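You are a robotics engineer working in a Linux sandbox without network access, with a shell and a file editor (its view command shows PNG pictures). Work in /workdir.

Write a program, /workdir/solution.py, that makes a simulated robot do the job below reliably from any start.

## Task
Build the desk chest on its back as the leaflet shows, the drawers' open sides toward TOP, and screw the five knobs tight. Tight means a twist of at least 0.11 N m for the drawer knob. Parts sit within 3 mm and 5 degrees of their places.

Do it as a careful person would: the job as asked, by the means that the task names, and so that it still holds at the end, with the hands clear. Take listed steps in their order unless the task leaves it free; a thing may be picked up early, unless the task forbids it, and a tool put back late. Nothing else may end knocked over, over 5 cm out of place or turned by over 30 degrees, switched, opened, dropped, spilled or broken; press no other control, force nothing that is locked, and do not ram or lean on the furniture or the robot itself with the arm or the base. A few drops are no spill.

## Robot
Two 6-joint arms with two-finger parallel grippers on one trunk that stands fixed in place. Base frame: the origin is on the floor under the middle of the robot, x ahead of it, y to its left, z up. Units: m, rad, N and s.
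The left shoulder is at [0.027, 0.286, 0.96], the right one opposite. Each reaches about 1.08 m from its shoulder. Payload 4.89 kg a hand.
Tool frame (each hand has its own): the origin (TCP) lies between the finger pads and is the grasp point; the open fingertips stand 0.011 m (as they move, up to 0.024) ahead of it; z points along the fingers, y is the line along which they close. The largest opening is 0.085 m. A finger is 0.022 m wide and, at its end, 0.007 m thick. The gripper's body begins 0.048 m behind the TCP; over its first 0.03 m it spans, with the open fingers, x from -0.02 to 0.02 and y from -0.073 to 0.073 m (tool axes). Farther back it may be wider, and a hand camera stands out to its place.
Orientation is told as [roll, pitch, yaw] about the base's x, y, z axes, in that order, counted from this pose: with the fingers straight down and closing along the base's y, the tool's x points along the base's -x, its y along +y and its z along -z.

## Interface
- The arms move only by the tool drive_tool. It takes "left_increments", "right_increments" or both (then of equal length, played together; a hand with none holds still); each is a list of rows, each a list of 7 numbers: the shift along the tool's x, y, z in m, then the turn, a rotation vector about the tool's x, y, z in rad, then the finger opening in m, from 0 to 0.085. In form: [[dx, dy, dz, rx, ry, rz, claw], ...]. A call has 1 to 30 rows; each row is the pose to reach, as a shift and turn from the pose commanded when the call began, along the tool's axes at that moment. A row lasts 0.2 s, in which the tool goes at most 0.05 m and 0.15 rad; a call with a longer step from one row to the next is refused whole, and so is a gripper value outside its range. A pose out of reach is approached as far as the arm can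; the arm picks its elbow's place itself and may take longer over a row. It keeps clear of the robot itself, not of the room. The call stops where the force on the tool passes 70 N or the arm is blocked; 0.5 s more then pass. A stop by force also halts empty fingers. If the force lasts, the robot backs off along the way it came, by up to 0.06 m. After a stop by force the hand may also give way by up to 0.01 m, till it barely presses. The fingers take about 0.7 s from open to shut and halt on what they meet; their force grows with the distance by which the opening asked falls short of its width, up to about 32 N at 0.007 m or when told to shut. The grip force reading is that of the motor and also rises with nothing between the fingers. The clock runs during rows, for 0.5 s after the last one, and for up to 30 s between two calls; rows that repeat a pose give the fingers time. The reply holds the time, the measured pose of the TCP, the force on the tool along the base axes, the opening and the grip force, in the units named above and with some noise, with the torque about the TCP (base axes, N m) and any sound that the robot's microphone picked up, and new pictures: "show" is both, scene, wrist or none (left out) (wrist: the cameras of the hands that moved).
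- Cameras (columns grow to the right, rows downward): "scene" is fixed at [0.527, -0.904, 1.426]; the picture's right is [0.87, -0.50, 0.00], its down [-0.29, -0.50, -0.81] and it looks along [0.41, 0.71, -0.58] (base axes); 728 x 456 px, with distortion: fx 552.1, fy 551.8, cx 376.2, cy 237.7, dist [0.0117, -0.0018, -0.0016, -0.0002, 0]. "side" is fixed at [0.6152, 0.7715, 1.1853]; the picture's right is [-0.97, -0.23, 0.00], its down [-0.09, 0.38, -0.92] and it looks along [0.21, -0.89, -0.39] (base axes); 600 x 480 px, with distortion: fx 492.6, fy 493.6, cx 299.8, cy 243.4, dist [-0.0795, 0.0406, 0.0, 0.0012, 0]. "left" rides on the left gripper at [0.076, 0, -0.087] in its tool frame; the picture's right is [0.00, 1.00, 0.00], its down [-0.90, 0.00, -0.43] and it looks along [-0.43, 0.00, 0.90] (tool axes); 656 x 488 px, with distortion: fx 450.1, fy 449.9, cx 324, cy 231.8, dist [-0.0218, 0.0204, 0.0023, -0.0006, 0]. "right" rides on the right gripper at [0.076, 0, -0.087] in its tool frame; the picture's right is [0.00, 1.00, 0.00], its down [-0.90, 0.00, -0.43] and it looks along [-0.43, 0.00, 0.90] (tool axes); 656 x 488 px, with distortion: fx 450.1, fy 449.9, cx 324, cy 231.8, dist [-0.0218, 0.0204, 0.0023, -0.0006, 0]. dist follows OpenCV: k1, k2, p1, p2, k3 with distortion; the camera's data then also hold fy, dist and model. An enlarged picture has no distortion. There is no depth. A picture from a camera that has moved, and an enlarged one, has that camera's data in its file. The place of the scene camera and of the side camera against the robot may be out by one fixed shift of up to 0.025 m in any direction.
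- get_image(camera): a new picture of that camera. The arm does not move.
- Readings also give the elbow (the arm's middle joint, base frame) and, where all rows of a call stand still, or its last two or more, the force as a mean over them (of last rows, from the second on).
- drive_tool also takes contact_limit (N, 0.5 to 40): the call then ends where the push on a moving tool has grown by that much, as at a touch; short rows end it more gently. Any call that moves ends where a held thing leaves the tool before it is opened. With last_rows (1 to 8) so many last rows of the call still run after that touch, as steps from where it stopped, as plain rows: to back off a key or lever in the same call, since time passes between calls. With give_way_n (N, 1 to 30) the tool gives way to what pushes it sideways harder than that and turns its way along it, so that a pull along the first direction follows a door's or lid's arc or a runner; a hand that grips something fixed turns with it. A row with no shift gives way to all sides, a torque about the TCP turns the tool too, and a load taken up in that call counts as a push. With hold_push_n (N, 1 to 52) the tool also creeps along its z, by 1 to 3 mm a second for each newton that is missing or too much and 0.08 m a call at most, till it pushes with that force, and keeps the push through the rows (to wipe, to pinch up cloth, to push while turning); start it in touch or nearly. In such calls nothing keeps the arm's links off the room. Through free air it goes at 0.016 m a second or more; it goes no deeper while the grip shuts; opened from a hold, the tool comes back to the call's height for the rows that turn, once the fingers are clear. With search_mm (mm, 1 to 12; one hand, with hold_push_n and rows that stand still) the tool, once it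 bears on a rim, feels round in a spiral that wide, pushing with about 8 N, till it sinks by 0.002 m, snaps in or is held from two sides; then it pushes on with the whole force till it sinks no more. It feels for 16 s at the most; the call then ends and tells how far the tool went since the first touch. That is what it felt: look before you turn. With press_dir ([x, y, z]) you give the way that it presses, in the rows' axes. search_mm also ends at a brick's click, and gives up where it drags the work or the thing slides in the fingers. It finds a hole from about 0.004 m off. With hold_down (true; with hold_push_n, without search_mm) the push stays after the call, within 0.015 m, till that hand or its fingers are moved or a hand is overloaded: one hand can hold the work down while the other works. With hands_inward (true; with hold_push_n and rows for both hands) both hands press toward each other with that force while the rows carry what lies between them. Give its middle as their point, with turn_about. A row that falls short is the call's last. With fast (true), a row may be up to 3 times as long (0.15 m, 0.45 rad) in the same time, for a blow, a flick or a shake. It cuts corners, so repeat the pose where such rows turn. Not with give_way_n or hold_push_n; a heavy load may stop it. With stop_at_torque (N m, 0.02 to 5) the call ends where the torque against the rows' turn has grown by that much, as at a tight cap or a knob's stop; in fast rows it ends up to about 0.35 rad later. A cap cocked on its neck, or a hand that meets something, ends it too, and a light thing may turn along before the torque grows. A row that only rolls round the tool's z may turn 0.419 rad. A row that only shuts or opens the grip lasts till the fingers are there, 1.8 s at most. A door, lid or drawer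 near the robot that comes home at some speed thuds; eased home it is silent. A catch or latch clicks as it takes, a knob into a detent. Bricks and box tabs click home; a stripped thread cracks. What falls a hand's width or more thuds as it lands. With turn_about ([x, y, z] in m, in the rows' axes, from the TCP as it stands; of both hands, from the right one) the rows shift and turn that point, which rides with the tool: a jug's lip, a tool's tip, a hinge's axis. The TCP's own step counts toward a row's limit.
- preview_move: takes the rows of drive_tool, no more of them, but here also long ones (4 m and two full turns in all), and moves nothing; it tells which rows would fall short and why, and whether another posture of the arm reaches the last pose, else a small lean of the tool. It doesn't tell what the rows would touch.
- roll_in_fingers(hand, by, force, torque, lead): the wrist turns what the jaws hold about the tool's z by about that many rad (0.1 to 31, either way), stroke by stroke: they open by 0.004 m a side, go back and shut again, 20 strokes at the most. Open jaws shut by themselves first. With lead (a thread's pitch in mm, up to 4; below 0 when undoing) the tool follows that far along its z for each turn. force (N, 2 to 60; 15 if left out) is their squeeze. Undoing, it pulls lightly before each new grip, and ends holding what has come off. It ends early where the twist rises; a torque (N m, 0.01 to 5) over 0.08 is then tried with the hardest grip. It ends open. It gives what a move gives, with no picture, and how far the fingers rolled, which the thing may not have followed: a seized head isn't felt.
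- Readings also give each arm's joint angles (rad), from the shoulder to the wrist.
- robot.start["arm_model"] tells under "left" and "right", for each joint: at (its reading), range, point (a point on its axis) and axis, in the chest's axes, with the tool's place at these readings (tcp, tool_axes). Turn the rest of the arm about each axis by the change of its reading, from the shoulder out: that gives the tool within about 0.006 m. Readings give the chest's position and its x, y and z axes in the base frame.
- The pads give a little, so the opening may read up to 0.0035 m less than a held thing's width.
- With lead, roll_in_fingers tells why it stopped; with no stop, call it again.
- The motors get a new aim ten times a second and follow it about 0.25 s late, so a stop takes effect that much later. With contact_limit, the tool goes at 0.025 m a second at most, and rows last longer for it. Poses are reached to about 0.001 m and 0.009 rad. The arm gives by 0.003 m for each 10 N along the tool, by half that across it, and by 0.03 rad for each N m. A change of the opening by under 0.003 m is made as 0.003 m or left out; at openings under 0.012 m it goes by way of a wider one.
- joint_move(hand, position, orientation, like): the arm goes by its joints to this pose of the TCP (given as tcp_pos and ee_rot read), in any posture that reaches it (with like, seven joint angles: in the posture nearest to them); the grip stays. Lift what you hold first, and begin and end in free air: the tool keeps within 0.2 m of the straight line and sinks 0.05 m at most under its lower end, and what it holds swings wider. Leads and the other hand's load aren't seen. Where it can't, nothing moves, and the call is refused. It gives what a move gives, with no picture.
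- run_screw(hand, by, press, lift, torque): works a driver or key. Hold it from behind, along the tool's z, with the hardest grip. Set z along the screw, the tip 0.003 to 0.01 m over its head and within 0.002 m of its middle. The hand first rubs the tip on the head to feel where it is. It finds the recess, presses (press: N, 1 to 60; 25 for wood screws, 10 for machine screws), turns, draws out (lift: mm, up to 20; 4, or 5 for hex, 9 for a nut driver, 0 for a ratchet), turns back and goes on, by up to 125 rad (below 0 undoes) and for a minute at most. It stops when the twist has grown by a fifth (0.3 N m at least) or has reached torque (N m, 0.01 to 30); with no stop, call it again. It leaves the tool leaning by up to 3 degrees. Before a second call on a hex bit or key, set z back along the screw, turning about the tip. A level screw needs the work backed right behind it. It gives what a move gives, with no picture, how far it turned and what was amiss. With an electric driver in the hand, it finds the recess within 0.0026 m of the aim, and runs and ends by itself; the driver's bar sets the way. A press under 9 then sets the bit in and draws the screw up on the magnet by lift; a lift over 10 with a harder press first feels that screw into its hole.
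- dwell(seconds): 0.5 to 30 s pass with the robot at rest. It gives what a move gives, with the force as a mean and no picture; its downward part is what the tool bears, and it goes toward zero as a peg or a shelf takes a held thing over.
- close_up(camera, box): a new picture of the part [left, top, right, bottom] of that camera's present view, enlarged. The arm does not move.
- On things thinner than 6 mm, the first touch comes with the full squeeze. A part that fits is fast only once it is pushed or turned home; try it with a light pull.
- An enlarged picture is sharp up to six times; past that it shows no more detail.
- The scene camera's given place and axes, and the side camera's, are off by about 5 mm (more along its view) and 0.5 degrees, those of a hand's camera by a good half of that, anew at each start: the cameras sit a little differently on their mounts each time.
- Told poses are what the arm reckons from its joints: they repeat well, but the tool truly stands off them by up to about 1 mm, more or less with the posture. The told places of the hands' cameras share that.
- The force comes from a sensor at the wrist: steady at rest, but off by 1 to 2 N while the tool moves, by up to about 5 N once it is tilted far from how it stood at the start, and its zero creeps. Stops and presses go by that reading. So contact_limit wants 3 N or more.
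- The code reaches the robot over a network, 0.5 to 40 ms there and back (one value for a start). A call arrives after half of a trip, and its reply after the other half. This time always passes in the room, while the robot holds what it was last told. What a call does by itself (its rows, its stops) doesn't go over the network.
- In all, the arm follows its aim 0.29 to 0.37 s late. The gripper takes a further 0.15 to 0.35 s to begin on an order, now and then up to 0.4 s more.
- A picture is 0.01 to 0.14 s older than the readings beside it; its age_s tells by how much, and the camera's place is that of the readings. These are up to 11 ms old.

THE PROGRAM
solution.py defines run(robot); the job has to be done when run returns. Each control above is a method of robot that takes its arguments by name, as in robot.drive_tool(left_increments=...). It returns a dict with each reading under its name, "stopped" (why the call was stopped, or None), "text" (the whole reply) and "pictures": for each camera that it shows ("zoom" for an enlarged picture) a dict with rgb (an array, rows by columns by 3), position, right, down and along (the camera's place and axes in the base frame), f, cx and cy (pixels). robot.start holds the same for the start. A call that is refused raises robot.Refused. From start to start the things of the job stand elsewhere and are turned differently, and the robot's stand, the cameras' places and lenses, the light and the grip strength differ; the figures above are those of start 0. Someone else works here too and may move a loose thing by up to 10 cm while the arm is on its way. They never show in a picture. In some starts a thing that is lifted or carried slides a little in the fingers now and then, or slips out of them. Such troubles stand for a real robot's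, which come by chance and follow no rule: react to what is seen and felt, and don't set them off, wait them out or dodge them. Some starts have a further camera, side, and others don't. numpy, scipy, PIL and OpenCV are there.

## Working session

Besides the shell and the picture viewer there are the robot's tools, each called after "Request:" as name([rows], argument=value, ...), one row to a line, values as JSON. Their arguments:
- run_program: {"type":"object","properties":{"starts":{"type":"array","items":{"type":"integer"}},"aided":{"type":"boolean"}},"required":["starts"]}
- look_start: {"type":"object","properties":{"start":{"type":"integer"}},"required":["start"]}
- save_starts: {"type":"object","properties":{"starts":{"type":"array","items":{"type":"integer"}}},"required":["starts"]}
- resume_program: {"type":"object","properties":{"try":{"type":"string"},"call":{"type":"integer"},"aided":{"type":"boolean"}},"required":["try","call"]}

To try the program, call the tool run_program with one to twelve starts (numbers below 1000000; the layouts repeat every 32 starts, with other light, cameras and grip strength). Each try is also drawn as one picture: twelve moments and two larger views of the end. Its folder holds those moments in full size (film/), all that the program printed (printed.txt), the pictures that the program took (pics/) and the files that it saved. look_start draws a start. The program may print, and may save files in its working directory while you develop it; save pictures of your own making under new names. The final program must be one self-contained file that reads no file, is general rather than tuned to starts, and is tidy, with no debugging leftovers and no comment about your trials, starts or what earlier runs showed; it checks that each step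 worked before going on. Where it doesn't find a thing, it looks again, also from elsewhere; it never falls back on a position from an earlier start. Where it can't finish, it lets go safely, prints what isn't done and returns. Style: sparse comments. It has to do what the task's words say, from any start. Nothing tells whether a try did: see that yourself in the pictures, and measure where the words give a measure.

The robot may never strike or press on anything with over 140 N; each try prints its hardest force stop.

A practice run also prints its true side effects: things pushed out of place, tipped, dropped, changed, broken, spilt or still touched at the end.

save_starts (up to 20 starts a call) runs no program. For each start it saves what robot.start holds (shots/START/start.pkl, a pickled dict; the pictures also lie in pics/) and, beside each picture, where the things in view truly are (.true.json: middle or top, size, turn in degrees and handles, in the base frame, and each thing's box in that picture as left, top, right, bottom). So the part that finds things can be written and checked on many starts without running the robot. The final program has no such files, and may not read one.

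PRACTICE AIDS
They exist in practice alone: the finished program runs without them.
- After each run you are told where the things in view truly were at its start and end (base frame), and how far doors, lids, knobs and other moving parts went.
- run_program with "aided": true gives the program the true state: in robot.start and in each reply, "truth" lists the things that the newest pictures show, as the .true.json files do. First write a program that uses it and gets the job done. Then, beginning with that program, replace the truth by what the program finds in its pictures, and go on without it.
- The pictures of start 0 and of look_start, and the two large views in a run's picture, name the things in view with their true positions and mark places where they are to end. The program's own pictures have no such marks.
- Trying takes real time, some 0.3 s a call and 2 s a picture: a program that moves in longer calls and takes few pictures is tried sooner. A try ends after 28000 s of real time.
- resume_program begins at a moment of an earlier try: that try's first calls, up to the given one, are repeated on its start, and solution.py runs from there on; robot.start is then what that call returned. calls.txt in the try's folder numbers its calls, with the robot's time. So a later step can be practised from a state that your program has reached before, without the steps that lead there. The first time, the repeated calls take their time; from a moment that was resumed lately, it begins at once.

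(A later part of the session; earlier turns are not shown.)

```bash
cd /workdir && cat src/g_bench.py src/h_moves.py
```

```text
# ---------------------------------------------------------------- what is where

class Seat:
    def __init__(self, name, shape, x, y, yaw=0.0, turn=0):
        self.name, self.shape = name, shape
        self.pose = upright((x, y, RIM + shape.height / 2 * (1 if shape is KNOB else -1)), yaw) @ HALF_TURNS[turn]


class Thing:
    """While it is lost, its pose only tells where to begin the search."""

    def __init__(self, seats, pose, lost=False):
        self.shape, self.seats, self.pose, self.lost, self.seat = seats[0].shape, seats, pose, lost, None


CELLS = [(WIDE, 0.026, 0.061), (WIDE, 0.026, -0.061), (SMALL, -0.037, 0.081), (SMALL, -0.037, 0), (SMALL, -0.037, -0.081)]
STEPS = [
    [Seat("right side", SIDE, 0, -0.1235), Seat("left side", SIDE, 0, 0.1235, turn=1)],
    [Seat("floor", FLOOR, 0.0575, 0, PI / 2), Seat("top", TOP, -0.0685, 0, PI / 2), Seat("shelf", SHELF, -0.0055, 0, PI / 2)],
    [Seat("right divider", DIVIDER, -0.037, -0.0405), Seat("left divider", DIVIDER, -0.037, 0.0405),
     Seat("lower divider", DIVIDER, 0.026, 0)],
    [Seat("right foot", FOOT, 0.0865, -0.1235), Seat("left foot", FOOT, 0.0865, 0.1235)],
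    [Seat(f"drawer {k}", shape, x, y, -PI / 2) for k, (shape, x, y) in enumerate(CELLS, 1)],
    [Seat(f"knob {k}", KNOB, x, y) for k, (_, x, y) in enumerate(CELLS, 1)],
]
RACK_SLOTS = [(-0.1095, 0.365), (-0.1095, 0.420), (0.011, 0.320), (0.061, 0.320), (0.111, 0.320),
              (-0.064, 0.206), (-0.064, 0.258), (-0.064, 0.310), (-0.159, 0.225), (-0.159, 0.295)]
LOOSE_AREA = np.array([0.03, -0.22, 0]), (0.3, 0.42)
SURVEY = [(-0.08, -0.05, 0.3, 1.3), (0.08, -0.15, 0.5, 1.25), (-0.02, -0.42, 0, 1.3), (0.12, -0.42, -0.3, 1.1), (0, -0.25, -0.7, 1.15)]
ROUND = [(0, 1.45), (-0.55, 0.9), (-1.1, 1.2), (0, 0.85), (0.55, 1.15), (1.1, 0.9), (1.5, 1.25)]
WALL = block((0.36, 0.45), (-0.9, 0.9), (0, 0.8))


class Bench:
    """The two arms, and what is known to stand on the bench."""

    def __init__(self, robot):
        self.arms = self.left, self.right = Arm(robot, "left"), Arm(robot, "right")
        self.parked, self.leaflet, self.things = None, None, []
        for seat, (x, y) in zip(itertools.chain(*STEPS), RACK_SLOTS):
            self.things.append(Thing([seat], frame((x, y, 0.004 + seat.shape.height / 2) - place(seat.pose)) @ seat.pose))
        for step in STEPS[-2:]:
            self.things += [Thing([other for other in step if other.shape is seat.shape], frame(LOOSE_AREA[0]), True) for seat in step]

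    def known(self, but=None):
        things = [(thing.shape, thing.pose) for thing in self.things if not thing.lost and thing is not but]
        return things + ([] if self.leaflet is None else [(LEAFLET, self.leaflet)])

    def boxes(self, but=None):
        unseen = [block((0.14, 0.4), (-0.65, 0.6), (0, 0.26))] if self.leaflet is None else []
        return FIXTURES + [WALL] + unseen + [box for shape, T in self.known(but) for box in shape.boxes(T)]

    def lost(self):
        return sorted((thing for thing in self.things if thing.lost), key=lambda thing: -norm(thing.shape.body.half))

    def free_spots(self, thing, rest):
        """Poses on the open bench for a thing that lies as in rest, and what each costs."""
        x, y, yaw = table(np.arange(-0.2, 0.11, 0.025), np.arange(-0.56, 0.56, 0.04), np.arange(8) * PI / 4).T
        poses = upright(vectors(x, y, 0), yaw) @ rest
        points = carry(poses, thing.shape.core)
        room = clearance(points, 0.004, self.boxes(thing)[1:], 0.07)
        inside = np.min(BENCH.half[:2] - abs(points[..., :2] - place(BENCH.pose)[:2]), (1, 2))
        way = sum(norm(place(poses) - place(T), axis=1) for T in (thing.pose, thing.pose, thing.seats[0].pose))
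        free = (room > 0.012) & (inside > 0.04)
        return poses[free], 0.015 / room[free] + (0.1 if thing.shape is KNOB else 0.03) / inside[free] + 0.5 * way[free]

    def park(self, arm):
        spot = carry(inv(arm.station), arm.shoulder + (0.45, 0.05 * arm.side, 0.08))
        arm.travel(tool(spot, arm.heading(spot)), self.boxes())

    def clear_for(self, arm):
        other = self.left if arm is self.right else self.right
        if other is not self.parked:
            self.park(other)
        self.parked = other
        return arm

    def nearer(self, point):
        return self.clear_for(min(self.arms, key=lambda arm: norm(point - arm.base) + 0.1 * (arm is self.parked)))

    def look(self, arm, target, distance, swing, dip, screens=()):
        """Takes a picture from about the wanted direction, or from the nearest one in reach that the screens leave open."""
        tries = table((0, 0.3, -0.3, 0.6, -0.6, 1, -1), (0, -0.15, 0.15, -0.3, 0.3, -0.45), (0, 0.05, 0.1, 0.2, 0.3))
        poses = np.array([camera_pose(target, distance + extra, arm.heading(target) + swing + aside, dip + steeper)
                          for aside, steeper, extra in tries])
        rays = carry(poses, (0.076, 0, -0.087)) - target
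        costs = abs(tries) @ (1, 2, 4) + 1.5 * np.any([ray_hits(box, target, rays) < 1 for box in screens], 0)
        boxes = self.boxes()
        able = (arm.spare(poses) > 0.015) & (arm.room(poses, OPEN, boxes + [BLANKET], far=0.04) > 0.03)
        for T in poses[able][np.argsort(costs[able], kind="stable")]:
            if arm.route(arm.goal, T, boxes) is not None:
                arm.travel(T, boxes, claw=OPEN, stay=2)
                return arm.look()
        raise Trouble(f"the {arm.name} camera cannot see {np.round(target, 3)}")

    def look_round(self, centre, distance, sides, thing=None):
        arm = self.nearer(centre)
        screens = [box for shape, T in self.known(thing) for box in shape.boxes(T)] if thing else ()
        return [self.look(arm, centre, distance, swing, dip, screens) for swing, dip in sides]

    def locate_station(self, arm):
        """Finds the station, then measures it and the hand's camera from many sides. Gives the views."""
        self.clear_for(arm)
        for y in (0, 0.15, -0.15, 0.3, -0.3):
            score, found = spot_station(self.look(arm, y * Y, 0.6, -arm.heading(y * Y), 1.15))
            if score > 0.5:
                arm.station = arm.station @ found
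                break
        else:
            raise Trouble("the back panel is not to be seen")
        views, good, middle = [], 0, np.array([-0.02, 0.04 + 0.06 * arm.side, PANEL_TOP])
        for farther in (0, 0.04):
            for swing, dip, distance in ((0, 1.1, 0.36), (0.6, 0.85, 0.42), (1.2, 1.25, 0.3), (0.5, 1.5, 0.28), (-0.1, 0.8, 0.36),
                                         (-0.5, 1.45, 0.4), (-1.2, 1.2, 0.3), (-0.7, 0.9, 0.34)):
                views.append(self.look(arm, middle, distance + farther, swing, dip))
                good = fit_frames(arm, views, 0.015 if good < 10 else 0.008)
            if fit_frames(arm, views, 0.004) >= 28:
                arm.correct(tool_offset(views))
                arm.cast = colour_cast(views)
                return views
        raise Trouble("the screws of the jig are not to be seen")

    def check(self, thing, views):
        """Fits a thing's pose anew. If the views show that it is not there, it counts as lost."""
        scene, shape = Scene(views, self.known(thing)), thing.shape
        if scene.tally(shape.edges, thing.pose)[1] > 0.08:
            T = scene.knob_at(place(thing.pose)) if shape is KNOB and not thing.seat else scene.refine(shape, thing.pose)
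            thing.lost = scene.score(shape, T) < 0.4
            if thing.seat and (thing.lost or not sits(T, thing.seat)):
                thing.seat = None
            if not thing.lost and not thing.seat:
                thing.pose = T
        return not thing.lost

    def study(self, thing):
        """Looks closely at a thing before it is taken; for a drawer, until its open side is clear."""
        shape, views = thing.shape, []
        target = place(thing.pose) + 0.6 * (abs(thing.pose[2, :3]) @ shape.body.half) * Z
        ahead = self.nearer(target).heading(target)
        first = np.clip(wrap(2 * (math.atan2(thing.pose[1, 1], thing.pose[0, 1]) - ahead)) / 2, -0.9, 0.9)
        distance = 0.2 + norm(shape.body.half)
        for sides in [(first, 0.9), (first - math.copysign(1, first), 1.1)], [(first, 0.7)], [(1.2, 0.8)], [(-1.2, 0.8)]:
            views += self.look_round(target, distance, sides, thing)
            if not self.check(thing, views):
                raise Trouble(f"a {shape.name} is no longer where it was")
            if shape not in DRAWERS or not ready(shape, thing.pose):
                return
            scene = Scene(views, self.known(thing))
            votes = scene.open_side(shape, thing.pose)
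            if abs(votes) >= 2:
                thing.pose = scene.refine(shape, thing.pose @ HALF_TURNS[0 if votes > 0 else 3])
                return
        thing.pose = scene.variant(shape, thing.pose)

    def survey(self):
        """Looks over the loose drawers and knobs, and finds those that stand on the bench."""
        arm = self.clear_for(self.right)
        views = [self.look(arm, np.array([x, y, 0]), 0.5, heading - arm.heading((x, y)), dip) for x, y, heading, dip in SURVEY]
        for thing in self.things[len(RACK_SLOTS):]:
            if not thing.lost and not thing.seat:
                self.check(thing, views)
        for shape in (WIDE, SMALL, KNOB):
            missing, scene = [thing for thing in self.lost() if thing.shape is shape], Scene(views, self.known())
            if missing:
                if shape is KNOB:
                    poses = map(scene.knob_at, scene.brass_spots(*LOOSE_AREA, 0.02))
                else:
                    poses = [scene.variant(shape, scene.refine(shape, T)) for T in scene.standing_drawers(shape, *LOOSE_AREA)]
                for score, T in scene.ranked(shape, poses):
                    if missing and score > (0.45 if shape is KNOB else 0.55) and Scene([], self.known()).fits(shape, T):
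                        thing = missing.pop()
                        thing.pose, thing.lost = T, False

    def search(self, views, centre):
        """Searches the views for what is lost, and makes sure of it from close by."""
        for thing in self.lost():
            for score, T in Scene(views, self.known()).search(thing.shape, centre, 0.17)[:1]:
                if score > 0.35:
                    size = norm(thing.shape.body.half)
                    scene = Scene(self.look_round(place(T), 0.2 + size, ROUND[::2], thing), self.known())
                    score, T = max([(scene.score(thing.shape, T), T)] + scene.search(thing.shape, place(T), 0.03 + size), key=lambda pair: pair[0])
                    if score > 0.48:
                        thing.pose, thing.lost = T, False

    def review(self, centre):
        """Looks at a place from many sides, checks what should be there and searches for what is lost."""
        centre = np.array([*centre[:2], 0.03])
        views = self.look_round(centre, 0.38, ROUND)
        self.search(views, centre)
        near = [thing for thing in self.things if not thing.lost and norm(place(thing.pose) - centre) < 0.25]
        if not all([self.check(thing, views) for thing in near]):
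            self.search(views, centre)

    def find_lost(self):
        """Searches the whole bench, beginning where the thing was last seen."""
        if any(thing.shape is KNOB or thing.shape in DRAWERS for thing in self.lost()):
            self.survey()
        for thing in self.lost():
            centres = table((-0.12, 0.1), np.arange(-0.5, 0.51, 0.2), 0)
            for centre in [place(thing.pose), *sorted(centres, key=lambda centre: norm(centre - place(thing.pose)))]:
                if thing.lost:
                    self.review(centre)


def sits(T, seat):
    """Whether a thing at T is home."""
    miss = inv(seat.pose) @ T
    swing = math.acos(min(1, miss[2, 2])) if seat.shape is KNOB else norm(turn_of(miss))
    return norm(place(miss)) < 0.003 and swing < (0.3 if seat.shape is KNOB else 0.07)


# ---------------------------------------------------------------- taking and putting

NUDGES = np.array([(0, 0), (1.5, 0), (-1.5, 0), (0, 1.5), (0, -1.5), (1.5, 1.5), (-1.5, -1.5), (1.5, -1.5), (-1.5, 1.5),
                   (3, 0), (-3, 0), (0, 3), (0, -3)]) / 1000


def in_pads(T):
    """The part of a small move that is left once the pads have centred and squared what is between them."""
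    return frame(place(T) * (1, 0, 1), turn_of(T) * Y)


def squeeze_in(arm, T):
    """Gets the fingers round a thing as wide as they open: one goes down beside it and pushes, then the other follows."""
    def at(aside, short, roll):
        return T @ frame((0, aside - OPEN / 2, 0.011 - short), roll * X) @ frame((0, OPEN / 2, -0.011))

    arm.move(at(-0.003, 0.03, -0.08))
    if arm.move(at(-0.003, 0.006, -0.08), step=0.005, contact_limit=8):
        return True
    arm.move(at(0.002, 0.006, -0.08), step=0.001)
    arm.move(at(0.0036, 0.006, 0), swing=0.01, stay=2)
    return arm.move(at(0.0036, 0, 0), step=0.001, contact_limit=12)


def close_on(arm, thing, grip, T):
    """Goes in with open fingers and grips."""
    opening = arm.claw
    arm.move(backed(T))
    touched = squeeze_in(arm, T) if grip.width > OPEN - SLACK else arm.move(T, step=0.005, contact_limit=10)
    miss = inv(T) @ arm.pose
    if not touched or miss[2, 3] > -0.003:
        if touched:
            arm.move(shifted(arm.goal, z=0.001))
            miss = inv(T) @ arm.pose
        arm.grip(0)
        if -0.004 < arm.gap - grip.width < 0.003:
            arm.load, arm.hold, arm.width = thing, grip.hold @ in_pads(miss), grip.width
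            return
        arm.grip(opening)
    arm.move(backed(arm.goal), step=0.01)
    raise Trouble(f"the fingers did not get hold of a {thing.shape.name}")


def opening_at(arm, T, width, boxes):
    return min(OPEN, width + next((slack for slack in (0.02, 0.015) if arm.room(T, width, boxes, slack) > 0.003), SLACK))


def take(bench, thing, grip):
    arm, shape = bench.clear_for(grip.arm), thing.shape
    arm.travel(backed(grip.tool), bench.boxes(), claw=opening_at(arm, grip.tool, grip.width, bench.boxes(thing)), stay=2)
    scene = Scene([arm.look()], bench.known(thing))
    freedom = (0.0003, 0.0003, 0, 0, 0, 0 if shape is KNOB else 0.005)
    seen = scene.refine(shape, grip.pose, freedom, level_axes(grip.pose), (8, 6, 4, 3, 2))
    if scene.tally(shape.edges, seen)[1] > 0.04 and scene.score(shape, seen) < 0.25:
        thing.lost = True
        raise Trouble(f"a {shape.name} is no longer where it was")
    close_on(arm, thing, grip, seen @ inv(grip.pose) @ grip.tool)
    regard(bench, arm, first=True)
    if arm.move(shifted(arm.goal, z=0.018), step=0.005, contact_limit=35):
        arm.move(shifted(arm.goal, z=-0.002))
        let_go(bench, arm)
        raise Trouble(f"a {shape.name} is stuck")


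def regard(bench, arm, first=False):
    """Sees how the load sits in the fingers, in case it has slid."""
    view = arm.look()
    shape, scene = arm.load.shape, Scene([view], bench.known(arm.load))
    x, z, turn = table(np.arange(-4, 5) * 0.002, np.arange(-2, 14) * 0.0015, np.arange(-12, 13) * 0.02).T
    poses = view.tool @ frame(vectors(x, 0, z), vectors(0, turn, 0)) @ inv(arm.hold)
    fits = [scene.refine(shape, T, (0.002, 0.0005, 0.002, 0.003, 0.03, 0.003), arm.hold)
            for T in [view.tool @ inv(arm.hold), *scene.best(shape.edges[::2], poses, 3)]]
    scores = [scene.match(shape.edges, T) - 0.08 * (k > 0) for k, T in enumerate(fits)]
    hold = arm.hold @ in_pads(inv(fits[np.argmax(scores)] @ arm.hold) @ view.tool)
    moved = inv(arm.hold) @ hold
    if not first and max(scores) > 0.25 and (norm(place(moved)) > 0.002 or norm(turn_of(moved)) * norm(shape.body.half) > 0.002):
        arm.hold = hold
    return hold, max(scores)


def let_go(bench, arm):
    thing, arm.load = arm.load, None
    thing.pose = arm.pose @ inv(arm.hold)
    arm.grip(opening_at(arm, arm.pose, arm.width, bench.boxes(thing)))
    arm.move(backed(arm.goal), step=0.012)


def bring(bench, arm, T):
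    """Carries the load to a little over T."""
    arm.travel(shifted(T, z=0.025) @ arm.hold, bench.boxes(arm.load), stay=2)
    regard(bench, arm)


def set_down(bench, arm, T):
    bring(bench, arm, T)
    arm.move(shifted(T, z=0.008) @ arm.hold, step=0.01)
    arm.move(shifted(T, z=-0.008) @ arm.hold, step=0.003, contact_limit=4)
    let_go(bench, arm)


def unload(bench, arm):
    """Sets the load down on the best free spot, however it is held."""
    holds, options = holds_at(arm.hold[None], arm.width, place(arm.hold)[None], 0), []
    for rest in rests_of(arm.load.shape)[0]:
        poses, costs = bench.free_spots(arm.load, rest)
        costs = costs + strain(arm, poses[:, None] @ holds.pose, holds, bench.boxes(arm.load))[:, 0]
        options += [(costs.min(), poses[costs.argmin()])] if len(costs) else []
    set_down(bench, arm, min(options, key=lambda option: option[0])[1])


def hand_over(bench, giver, grip, meeting):
    thing, taker = giver.load, grip.arm
    bring(bench, giver, shifted(meeting, z=-0.025))
    giver.settle(meeting @ giver.hold, 0.12)
    thing.pose = giver.pose @ inv(giver.hold)
    bench.parked = None
    centres, radii = giver.balls(giver.pose, giver.width)
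    boxes = bench.boxes() + [Box(frame(centre), np.full(3, 0.7 * radius)) for centre, radius in zip(centres, radii)]
    taker.travel(backed(thing.pose @ grip.hold), boxes, claw=min(OPEN, grip.width + 0.025))
    close_on(taker, thing, grip, thing.pose @ grip.hold)
    let_go(bench, giver)
    bench.clear_for(taker)


def enter(arm, T, guide, lever):
    """Brings the load into the mouth of its guides; tells whether it went in."""
    arm.settle(shifted(T, z=guide + 0.004), lever)
    arm.rest()
    force, moment = arm.force, arm.moment
    for depth in (0.002, 0.004, 0.007, 0.011, 0.018)[:5 if lever > 0.1 else 3]:
        arm.move(shifted(T, z=max(guide - depth, -0.001)), step=0.002, stay=3)
        if abs((arm.moment - moment) @ T[:3, 1]) > 0.27 or arm.force[2] - force[2] > 12:
            break
    else:
        if arm.pose[2, 3] - T[2, 3] < max(guide - depth + 0.002, 0.002):
            return True
    arm.move(shifted(T, z=guide + 0.005), step=0.004)
    return False


def slide(arm, T, press):
    """Pushes the load down its guides, yielding to them sideways; tells whether it got to T."""
    for limit in (10, 14, 18):
        drift = place(arm.pose) - place(arm.goal)
        T = shifted(T, *drift[:2] * (abs(drift[:2]) > 0.0007))
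        arm.move(shifted(T, z=-press), step=0.005, contact_limit=limit)
        left = arm.pose[2, 3] - T[2, 3]
        arm.move(shifted(T, z=left + 0.001))
        if left < 0.0025:
            return True
    return False


def put_in(bench, arm, seat):
    """Slides the load into its seat. Where the fingers have no room, it glides the last bit by itself."""
    thing, guide = arm.load, seat.shape.guide
    bring(bench, arm, shifted(seat.pose, z=guide))
    for attempt, (x, y) in enumerate(NUDGES):
        if attempt % 4 == 1:
            regard(bench, arm)
        T = shifted(seat.pose, x, y) @ arm.hold
        if enter(arm, T, guide, norm(seat.shape.body.half[:2])):
            early, = headroom(*arm.balls(T[None], arm.width, SLACK), bench.boxes(thing), 0.003, 0.001, guide / 2)
            if slide(arm, shifted(T, z=early), 0 if early else 0.005):
                let_go(bench, arm)
                return
            arm.move(shifted(arm.goal, z=T[2, 3] + guide + 0.01 - arm.goal[2, 3]), step=0.005, contact_limit=35)
            raise Trouble(f"the {seat.name} jams")
    raise Trouble(f"the {seat.name} does not go in")
```

```bash
cd /workdir && cat src/i_knobs.py src/j_job.py src/dev.py b.sh rs.sh lg.sh sub.py tl.py
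```

```text
# ---------------------------------------------------------------- the knobs

LEAD = 0.001
LOOSE = KNOB_WIDTH + SLACK
TIGHT = 0.19  # N m, well over the 0.11 asked for, as the wrist's reading is noisy


def find_stud(view, front, within=0.004):
    """The foot of a grey stud near that point of a drawer's front, if one shows."""
    step = 0.00025
    grid = level_grid(front + STUD / 2 * Z, within + 0.009, step)
    if not view.shows(grid[::8, ::8]).all():
        return None
    rgb = view.colours(grid)
    warmth = (rgb[..., 0] - rgb[..., 2]) / (rgb[..., 0] + rgb[..., 2] + 10)
    sight = front - view.eye
    lean, at = sight[:2] / sight[2] * STUD / 2, level_grid(0 * Z, 0.009, step)[..., :2]
    radius = norm(at - np.clip(at @ lean / (lean @ lean + 1e-12), -1, 1)[..., None] * lean, axis=-1)
    stud, ring = radius < 0.0029, (radius > 0.0031) & (radius < 0.005)
    scores = cv2.filter2D(warmth, -1, (ring / ring.sum() - stud / stud.sum()).astype(np.float32))
    scores[norm((grid - front)[..., :2], axis=-1) > within] = 0
    return grid[np.unravel_index(scores.argmax(), scores.shape)] - STUD / 2 * Z if scores.max() > 0.1 else None


def locate_stud(bench, arm, seat):
    """Where the middle of the knob will be."""
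    front, found = place(seat.pose) - KNOB.height / 2 * Z, []
    for swing in (-0.5, 0.5, 0, 1, -1):
        stud = find_stud(bench.look(arm, front, 0.22, swing, 1.15), front)
        found += [] if stud is None else [stud]
        if len(found) == 2:
            return np.mean(found, 0) + KNOB.height / 2 * Z
    raise Trouble("a drawer's stud is not to be seen")


def set_on(bench, arm, home):
    """Feels the drawer's front with the knob, then lowers the knob until it sinks over the stud."""
    beside = shifted(home, y=-0.017)
    bring(bench, arm, shifted(beside, z=0.003))
    arm.move(shifted(beside, z=0.007) @ arm.hold, step=0.01)
    if not arm.move(shifted(beside, z=-0.008) @ arm.hold, step=0.002, contact_limit=5):
        raise Trouble("a knob does not touch the drawer")
    arm.hold = shifted(arm.hold, z=(arm.pose @ inv(arm.hold))[2, 3] - home[2, 3])
    arm.move(*(shifted(T, z=STUD + 0.008) @ arm.hold for T in (beside, home)), step=0.01, stay=2)
    scene, knob = Scene([arm.look()], bench.known(arm.load)), arm.pose @ inv(arm.hold)
    seen = scene.refine(KNOB, knob, (0.002, 0, 0, 0, 0, 0), slacks=(12, 8, 5, 3, 2))
    if scene.match(KNOB.edges, seen) > 0.3:
        arm.hold = inv(seen) @ arm.pose
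    for x, y in NUDGES * 0.8:
        top = shifted(home, x, y, STUD)
        arm.settle(shifted(top, z=0.004) @ arm.hold)
        arm.move(shifted(top, z=-0.0045) @ arm.hold, step=0.0012, stay=3)
        if (arm.pose @ inv(arm.hold))[2, 3] < top[2, 3] - 0.0015:
            return
        arm.move(shifted(top, z=0.005) @ arm.hold)
    raise Trouble("a knob does not find its stud")


def twist(arm):
    """The torque about the upright, as a mean of several readings."""
    readings = []
    for _ in range(3):
        arm.rest(3)
        readings.append(arm.moment[2])
    return np.mean(readings)


def tighten(arm, pose_at, yaw):
    """With the fingers round the seated knob, turns it in small steps until it bears enough torque."""
    free = twist(arm)
    arm.grip(0)
    for step in range(1, 16):
        arm.drive([pose_at(yaw - 0.035 * step)] * 3)
        if abs(arm.moment[2] - free) > TIGHT + 0.02 and abs(twist(arm) - free) > TIGHT:
            return True
    return False


def screw(arm, home, usual_hold, low, high):
    """Turns the knob down stroke by stroke between the two yaws; tells whether it got tight."""
    x, y, start = place(arm.pose @ inv(arm.hold))
    turn = 0.0

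    def pose_at(yaw, ahead=0.0):
        return upright((x, y, max(home[2, 3], start - (turn + ahead) * LEAD / 2 / PI) - 0.001), yaw) @ arm.hold

    def yaw_now():
        return (low + high) / 2 + wrap(yaw_of(arm.pose @ inv(arm.hold)) - (low + high) / 2)

    def arc(start, end, swing):
        return np.linspace(start, end, 2 + int(abs(end - start) / swing))[1:]

    while turn < 55 and abs(arm.gap - KNOB_WIDTH) < 0.003:
        first = yaw_now()
        yaws = arc(first, low, 0.14 if turn + first - low < 33 else 0.1)
        stopped = arm.drive([pose_at(yaw, first - yaw) for yaw in yaws], stop_at_torque=0.18)
        last = yaw_now()
        turn += max(first - last, 0.3)
        arm.hold = usual_hold
        back = [arm.goal] + [shifted(pose_at(yaw), z=0.001) for yaw in arc(last, high, 0.3)]
        arm.drive(back + back[-1:] * 3, claw=[LOOSE] * (len(back) + 2) + [LOOSE if stopped else 0], fast=True)
        if stopped and tighten(arm, pose_at, high):
            return True
    return False


def screw_on(bench, thing, plan):
    arm = bench.clear_for(plan.take.arm)
    low, high = sweep(arm, plan.seat.pose, plan.take.hold, bench.boxes(thing))
    home = upright(locate_stud(bench, arm, plan.seat), high)
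    take(bench, thing, plan.take)
    set_on(bench, arm, home)
    tight = screw(arm, home, plan.take.hold, low, high)
    let_go(bench, arm)
    if not tight:
        raise Trouble("a knob does not get tight")


# ---------------------------------------------------------------- the job

class Job:
    def __init__(self, robot):
        self.bench = Bench(robot)

    def open_seats(self):
        return [seat for step in STEPS for seat in step if not any(thing.seat is seat for thing in self.bench.things)]

    def get_bearings(self):
        views = [view for arm in self.bench.arms for view in self.bench.locate_station(arm)]
        self.bench.leaflet = find_leaflet(views)
        self.bench.survey()

    def in_the_way(self, thing, seats):
        """A stray thing that lies on this one or over its seats."""
        poses = shifted(np.array([seat.pose for seat in seats])[:, None], z=np.arange(0, 0.1, 0.01)).reshape(-1, 4, 4)
        points = carry(np.r_[poses, shifted(thing.pose, z=np.array([0.006, 0.015]))], thing.shape.core)
        strays = [other for other in self.bench.things if not (other is thing or other.seat or other.lost)]
        return next((other for other in sorted(strays, key=lambda other: -other.pose[2, 3])
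                     if clearance(points, 0, other.shape.boxes(other.pose)).min() < 0), None)

    def carry_out(self, thing, plan):
        bench = self.bench
        try:
            if plan.seat and thing.shape is KNOB:
                screw_on(bench, thing, plan)
            else:
                take(bench, thing, plan.take)
                if plan.meeting is not None:
                    hand_over(bench, plan.take.arm, plan.put, plan.meeting)
                put_in(bench, plan.put.arm, plan.seat) if plan.seat else set_down(bench, plan.put.arm, plan.put.pose)
        except Dropped:
            raise
        except Trouble:
            plan.take.arm.failed.append(plan.take.tool)
            raise
        if plan.seat:
            thing.seat, thing.pose = plan.seat, plan.seat.pose
            target = place(thing.pose) * (1, 1, 0) + RIM * Z
            bench.check(thing, bench.look_round(target, 0.2 + norm(thing.shape.body.half), [(-0.5, 1.0), (0.5, 1.0)]))
            if not thing.seat:
                raise Trouble(f"the {plan.seat.name} is not home")

    def advance(self):
        """Makes one move toward filling a seat of the first step that is not finished."""
        bench, waiting = self.bench, self.open_seats()
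        seats = next(seats for step in STEPS if (seats := [seat for seat in step if seat in waiting]))
        things = [thing for thing in bench.things if not thing.seat and not thing.lost and set(thing.seats) & set(seats)]
        if seats[0].shape is KNOB or seats[0].shape in DRAWERS:
            things.sort(key=lambda thing: norm(place(thing.pose)[:2]))
        for thing in things:
            self.focus = thing
            own = [seat for seat in thing.seats if seat in seats][:1 if thing.shape is KNOB else 5]
            stray = self.in_the_way(thing, own)
            if stray:
                self.focus, thing, own = stray, stray, [seat for seat in stray.seats if seat in waiting]
            bench.study(thing)
            plan = Planner(bench, thing, own).best(aside=bool(stray))
            if plan:
                return self.carry_out(thing, plan)
        raise Trouble(f"there is no way to get at the {seats[0].name}")

    def free_hands(self):
        """Sets down what the hands still hold."""
        for arm in self.bench.arms:
            try:
                if arm.load:
                    unload(self.bench, arm)
            except Trouble:
                if arm.load:
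                    let_go(self.bench, arm)

    def work(self):
        self.get_bearings()
        for _ in range(90):
            if not self.open_seats():
                return
            try:
                self.advance()
            except Trouble as trouble:
                print("Trouble:", trouble)
                self.free_hands()
                self.bench.review(place(self.focus.pose))
                self.bench.find_lost()


def run(robot):
    job = Job(robot)
    try:
        job.work()
    except Trouble as trouble:
        print("Stopped:", trouble)
        job.free_hands()
    for arm in job.bench.arms:
        job.bench.park(arm)
    missing = [seat.name for seat in job.open_seats()]
    print("Not done: " + ", ".join(missing) if missing else "The chest is built and its knobs are tight.")


# ---- development only
import pickle, os, time, traceback, base64, random
np.set_printoptions(suppress=True, linewidth=200, precision=4)
_LOG = open('log.txt', 'w')
def L(*a):
    print(*map(short, a), file=_LOG); _LOG.flush()
def short(x):
    if isinstance(x, np.ndarray) and x.shape == (4, 4): return 'T%s%s' % (x[:3, 3].round(4), turn_of(x @ DOWN if x[2, 2] < -0.3 else x).round(2))
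    if isinstance(x, Arm): return x.name
    if isinstance(x, (float, np.floating)): return '%.3f' % x
    return str(x)
def diff(A, B):
    D = inv(A) @ B
    return 'd%s%s' % ((place(D) * 1000).round(1), (turn_of(D) * 1000).round().astype(int))
_n, TAG, TRUTH, CALLS, JOB, ALL = [0], ['v'], [None], [0], [None], {}
DROP = {}
RESUME = {}
class Spy:
    def __init__(s, robot): s._r = robot; s.start = robot.start; s.Refused = robot.Refused
    def __getattr__(s, k):
        f = getattr(s._r, k)
        def g(**kw):
            r = f(**kw); CALLS[0] += 1
            if r.get('truth') and r.get('pictures'):
                T = r['truth']; TRUTH[0] = T if isinstance(T, list) else T['things']
            return r
        return g
def nearest(shape, T):
    arm = JOB[0].bench.right if T[1, 3] < 0 else JOB[0].bench.left
    c = carry(arm.station @ T, (0, 0, 0.0045 * (shape in DRAWERS)))
    ts = [t for t in TRUTH[0] or [] if shape.name in t['name']]
    if not ts: return 'truth -'
    t = min(ts, key=lambda t: norm(np.array(t['centre']) - c))
    return 'truth%s y%s t%s' % (((np.array(t['centre']) - c) * 1000).round().astype(int), t['yaw'], t['tilt'])
def state():
    b = JOB[0].bench; seats = list(itertools.chain(*STEPS))
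    return dict(arms=[(a.station, a.mount, a.aim, a.claw, a.cast, a.camera, a.offset) for a in b.arms], leaflet=b.leaflet, parked=b.arms.index(b.parked) if b.parked else None,
                things=[(t.pose, t.lost, seats.index(t.seat) if t.seat else None) for t in b.things],
                loads=[(b.things.index(a.load), a.hold, a.width) if a.load else None for a in b.arms])
def restore(b, st):
    seats = list(itertools.chain(*STEPS))
    for a, v in zip(b.arms, st['arms']): a.station, a.mount, a.aim, a.claw, a.cast, a.camera, a.offset = v; a.read(a.reply)
    b.leaflet = st['leaflet']; b.parked = None if st['parked'] is None else b.arms[st['parked']]
    for t, (pose, lost, seat) in zip(b.things, st['things']): t.pose, t.lost, t.seat = pose, lost, None if seat is None else seats[seat]
def hook(owner, name):
    def deco(f):
        old = owner[name] if isinstance(owner, dict) else getattr(owner, name)
        def new(*a, **k): return f(old, *a, **k)
        owner.__setitem__(name, new) if isinstance(owner, dict) else setattr(owner, name, new)
    return deco
G = globals()
@hook(View, '__init__')
def _(old, self, picture, arm):
    old(self, picture, arm)
    _n[0] += 1
    self.name = name = '%03d_%s_%s' % (_n[0], TAG[0], arm.name[0])
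    cv2.imwrite(name + '.png', picture['rgb'][:, :, ::-1])
    pickle.dump(dict(picture={k: v for k, v in picture.items() if k != 'rgb'}, station=arm.station, mount=arm.mount, camera=arm.camera, cast=arm.cast, truth=TRUTH[0], tool=arm.pose, gap=arm.gap, state=state()), open(name + '.pkl', 'wb'))
@hook(Arm, 'drive')
def _(old, self, poses, claw=None, **o):
    try:
        return old(self, poses, claw, **o)
    finally:
        e = np.r_[self.pose[:3, 3] - poses[-1][:3, 3], turn_of(self.pose @ inv(poses[-1]))] * 1000
        extra = [l for l in self.reply['text'].split('\n') if l.startswith('heard')]
        L('   ', CALLS[0], self.name[0], 't%.0f' % self.reply['time'], len(poses), self.pose, 'e', np.round(e, 1), 'F', np.round(self.force, 1), 'M', np.round(self.moment, 2), 'g', '%.4f' % self.gap, 'm%.3f' % self.spare(self.pose), (self.reply['stopped'] or '')[8:75], *extra)
def tagged(owner, name, tag):
    @hook(owner, name)
    def _(old, *a, **k):
        before, TAG[0] = TAG[0], tag
        try: return old(*a, **k)
        finally: TAG[0] = before
for o, n, t in ((Bench, 'locate_station', 'cal'), (Bench, 'survey', 'sur'), (Bench, 'study', 'study'), (Bench, 'review', 'rev'), (Bench, 'search', 'close'),
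                (G, 'take', 'take'), (G, 'regard', 'held'), (G, 'locate_stud', 'stud'), (G, 'set_on', 'seton'), (Job, 'carry_out', 'home')): tagged(o, n, t)
@hook(Bench, 'check')
def _(old, self, thing, views):
    before, sc = thing.pose, Scene(views, self.known(thing))
    r = old(self, thing, views)
    T = sc.refine(thing.shape, thing.pose) if thing.seat else thing.pose
    L(' check', views[-1].name, thing.shape.name, 'LOST' if thing.lost else 'seated' if thing.seat else 'ok', 's%.2f' % sc.score(thing.shape, T), 'vis%.2f' % sc.tally(thing.shape.edges, T)[1], diff(before, T), nearest(thing.shape, T))
    return r
@hook(Scene, 'search')
def _(old, self, shape, centre, reach, *a):
    t = time.time(); r = old(self, shape, centre, reach, *a)
    L(' search', self.sights[-1].view.name, shape.name, centre.round(3), [round(float(s), 2) for s, _ in r[:3]], *([r[0][1], nearest(shape, r[0][1])] if r else []), '%.0fs' % (time.time() - t))
    return r
@hook(Scene, 'open_side')
def _(old, *a):
    r = old(*a); L(' votes', r); return r
@hook(Bench, 'survey')
def _(old, self):
    old(self); L('SURVEY lost:', [t.shape.name for t in self.lost()])
@hook(Planner, 'best')
def _(old, self, aside=False):
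    t = time.time(); p = old(self, aside)
    def desc(g): return '%s w%.0f tip%s tilt%.2f' % (g.arm.name[0], g.width * 1000, np.round(carry(g.hold, (0, 0, fingertip(g.width))) * 1000).astype(int), np.arccos(-g.tool[2, 2]))
    L('PLAN', self.shape.name, self.thing.pose, 'aside' * aside, *(['NONE'] if p is None else ['%.2f' % p.cost, desc(p.take), '->', 'HAND ' + desc(p.put) if p.meeting is not None else p.seat.name if p.seat else short(p.put.pose)]))
    return p
@hook(G, 'close_on')
def _(old, arm, thing, grip, T):
    L(' last look', diff(grip.tool, T)); return old(arm, thing, grip, T)
@hook(G, 'regard')
def _(old, bench, arm, first=False):
    before = arm.hold; hold, score = r = old(bench, arm, first)
    L(' regard', _n[0], 'first' * first, 's%.2f' % score, diff(before, hold), 'TAKEN' * (arm.hold is not before), nearest(arm.load.shape, arm.pose @ inv(arm.hold)))
    return r
@hook(G, 'enter')
def _(old, *a):
    r = old(*a)
    if not r: L(' enter failed')
    return r
@hook(G, 'screw')
def _(old, *a):
    t = a[0].reply['time']; r = old(*a); L(' screw', r, '%.0fs' % (a[0].reply['time'] - t), a[3], a[4]); return r
@hook(Job, 'advance')
def _(old, self):
    self.bench.left.rest(1)
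    pickle.dump(state(), open('state_%d.pkl' % CALLS[0], 'wb'))
    L('ADVANCE call', CALLS[0], 'open', len(self.open_seats()))
    try: return old(self)
    except Trouble as e:
        L('TROUBLE', e); ALL['troubles'] = ALL.get('troubles', 0) + 1
        if ALL['troubles'] > DROP.get('most', 8): raise RuntimeError('too many troubles')
        raise
@hook(Arm, 'travel')
def _(old, self, end, boxes, **o):
    if self.load and random.random() < DROP.get(self.load.shape.name, 0) and not getattr(self.load, 'dropped', False):
        self.load.dropped = True
        path = self.route(self.goal, end, boxes, carry(inv(self.hold), self.load.shape.core))
        k = random.randrange(len(path)); rows = [self.goal]
        for T in path[:k + 1]: rows.extend(between(rows[-1], T, 0.048, 0.14))
        more = list(rows)
        for T in path[k + 1:k + 3]: more.extend(between(more[-1], T, 0.048, 0.14))
        more = more[:len(rows) + 1]
        self.drive(more[1:], claw=[0] * (len(more) - 3) + [min(OPEN, self.width + 0.008)] * 2 if len(more) > 3 else min(OPEN, self.width + 0.008))
        L('FORCED DROP', self.load.shape.name, k, len(path), self.pose @ inv(self.hold))
        self.lose_load()
    return old(self, end, boxes, **o)
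@hook(Job, '__init__')
def _(old, self, robot):
    old(self, robot); JOB[0] = self
@hook(Job, 'get_bearings')
def _(old, self):
    key = round(self.bench.left.reply['time'], 1)
    if key > 1:
        restore(self.bench, pickle.loads(base64.b64decode(min(RESUME.items(), key=lambda kv: abs(kv[0] - key))[1])))
        ALL.get('resumed', lambda job: None)(self)
    else:
        old(self); L('BEARINGS', self.bench.left.station, self.bench.right.station, self.bench.leaflet, [diff(np.eye(4), a.offset) for a in self.bench.arms])
@hook(G, 'run')
def _(old, robot):
    robot = Spy(robot)
    try: old(robot); L('END', [s.name for s in JOB[0].open_seats()])
    except Exception as e:
        L('CRASH', traceback.format_exc()[-900:]); print('CRASH', repr(e))
#!/bin/bash
# b.sh [experiment] : builds solution.py with debug hooks
cd /workdir; cat src/?_*.py src/dev.py ${1:+src/$1.py} > solution.py; python3 -c "import ast;ast.parse(open('solution.py').read())"
#!/bin/bash
# rs.sh run:call ... : appends saved states to solution.py for resume_program
cd /workdir; python3 - "$@" <<'Q'
import sys,base64,re
for a in sys.argv[1:]:
    run,call=a.split(':')
    t=[float(re.search(r' t(\d+) ',l).group(1)) for l in open(f'runs/{run}/log.txt') if l.startswith(f'    {call} ')][0]
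    open('solution.py','a').write('\nRESUME[%r] = %r\n'%(t,base64.b64encode(open(f'runs/{run}/state_{call}.pkl','rb').read())))
Q
#!/bin/bash
# lg.sh run [pattern] : event lines of a run's log
grep -v '^    ' /workdir/runs/$1/log.txt | grep -E "${2:-.}" | cut -c1-${W:-175}
def sub(f,a,b,n=1):
    f=f if '/' in f else [g for g in __import__('glob').glob('/workdir/src/'+f+'*.py')][0]
    s=open(f).read(); assert a in s,(f,a); assert n==0 or s.count(a)==1,('many',f,a); open(f,'w').write(s.replace(a,b))
import sys, glob, pickle, types, os, time, re
src=''.join(open('/workdir/src/'+f).read() for f in sorted(os.listdir('/workdir/src')) if f[1]=='_' and f.endswith('.py'))
open('/workdir/tmp/_all.py','w').write(src); exec(compile(src,'/workdir/tmp/_all.py','exec'))
np.set_printoptions(suppress=True, linewidth=200, precision=4)
def loadv(f,station=None,mount=None):
    d=pickle.load(open(f[:-4]+'.pkl','rb')); p=dict(d['picture']); p['rgb']=cv2.imread(f[:-4]+'.png')[:,:,::-1].copy()
    a=types.SimpleNamespace(station=d['station'] if station is None else station,mount=d['mount'] if mount is None else mount,cast=d['cast'] if 'cast' in d else cast_of(f),camera=d['camera'] if 'camera' in d else inv(d['station']@d['tool'])@told_pose(p),gap=d.get('gap',0.085),pose=d.get('tool',np.eye(4)))
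    v=View(p,a); v.d=d; v.name=f; T=d['truth']; v.truth=T if isinstance(T,list) or T is None else T['things']; return v
class FakeRobot:
    def __init__(s,n=0): s.start=pickle.load(open(f'/workdir/shots/{n}/start.pkl','rb'))
def draw(sight,shape,T,k=3,pad=15,dots=True):
    v=sight.view; px,_,ok=sight.trace(shape.edges,T); lo=np.maximum(px.min(0)-pad,0).astype(int); hi=np.minimum(px.max(0)+pad,v.size).astype(int)
    if (hi-lo).min()<4: return np.zeros((10,10,3),np.uint8)
    im=cv2.resize((255*(v.rgb[lo[1]:hi[1],lo[0]:hi[0],::-1].clip(0,255)/255)**0.8).astype(np.uint8),None,fx=k,fy=k,interpolation=cv2.INTER_CUBIC)
    if dots:
        for p in px[ok]: cv2.circle(im,tuple((((p-lo+0.5)*k-0.5)*16).astype(int).tolist()),20,(255,255,0),-1,cv2.LINE_AA,4)
    return im
def sheet(ims,cols,size,out='tmp/a.png',labels=None):
    cells=[]
    for i,im in enumerate(ims):
        s=min(size[0]/im.shape[1],size[1]/im.shape[0]); r=cv2.resize(im,None,fx=s,fy=s,interpolation=cv2.INTER_AREA); c=np.zeros((size[1],size[0],3),np.uint8); c[:r.shape[0],:r.shape[1]]=r[:size[1],:size[0]]
        if labels: cv2.putText(c,labels[i],(2,12),0,0.42,(255,255,255),3); cv2.putText(c,labels[i],(2,12),0,0.42,(0,0,200),1)
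        cells.append(c)
    while len(cells)%cols: cells.append(cells[0]*0)
    cv2.imwrite(out,np.vstack([np.hstack(cells[i:i+cols]) for i in range(0,len(cells),cols)]))

_casts={}
def cast_of(f):
    key=os.path.dirname(f),f[-5]
    if key not in _casts:
        _casts[key]=np.zeros(2)
        fs=sorted(glob.glob(key[0]+f'/*_cal_{key[1]}.png'))[1:9]
        if fs:
            last=pickle.load(open(fs[-1][:-4]+'.pkl','rb'))
            _casts[key]=colour_cast([loadv(g,last['station'],last['mount']) for g in fs])
        else: _casts[key]=np.array([0.13,0.29])
    return _casts[key]
```

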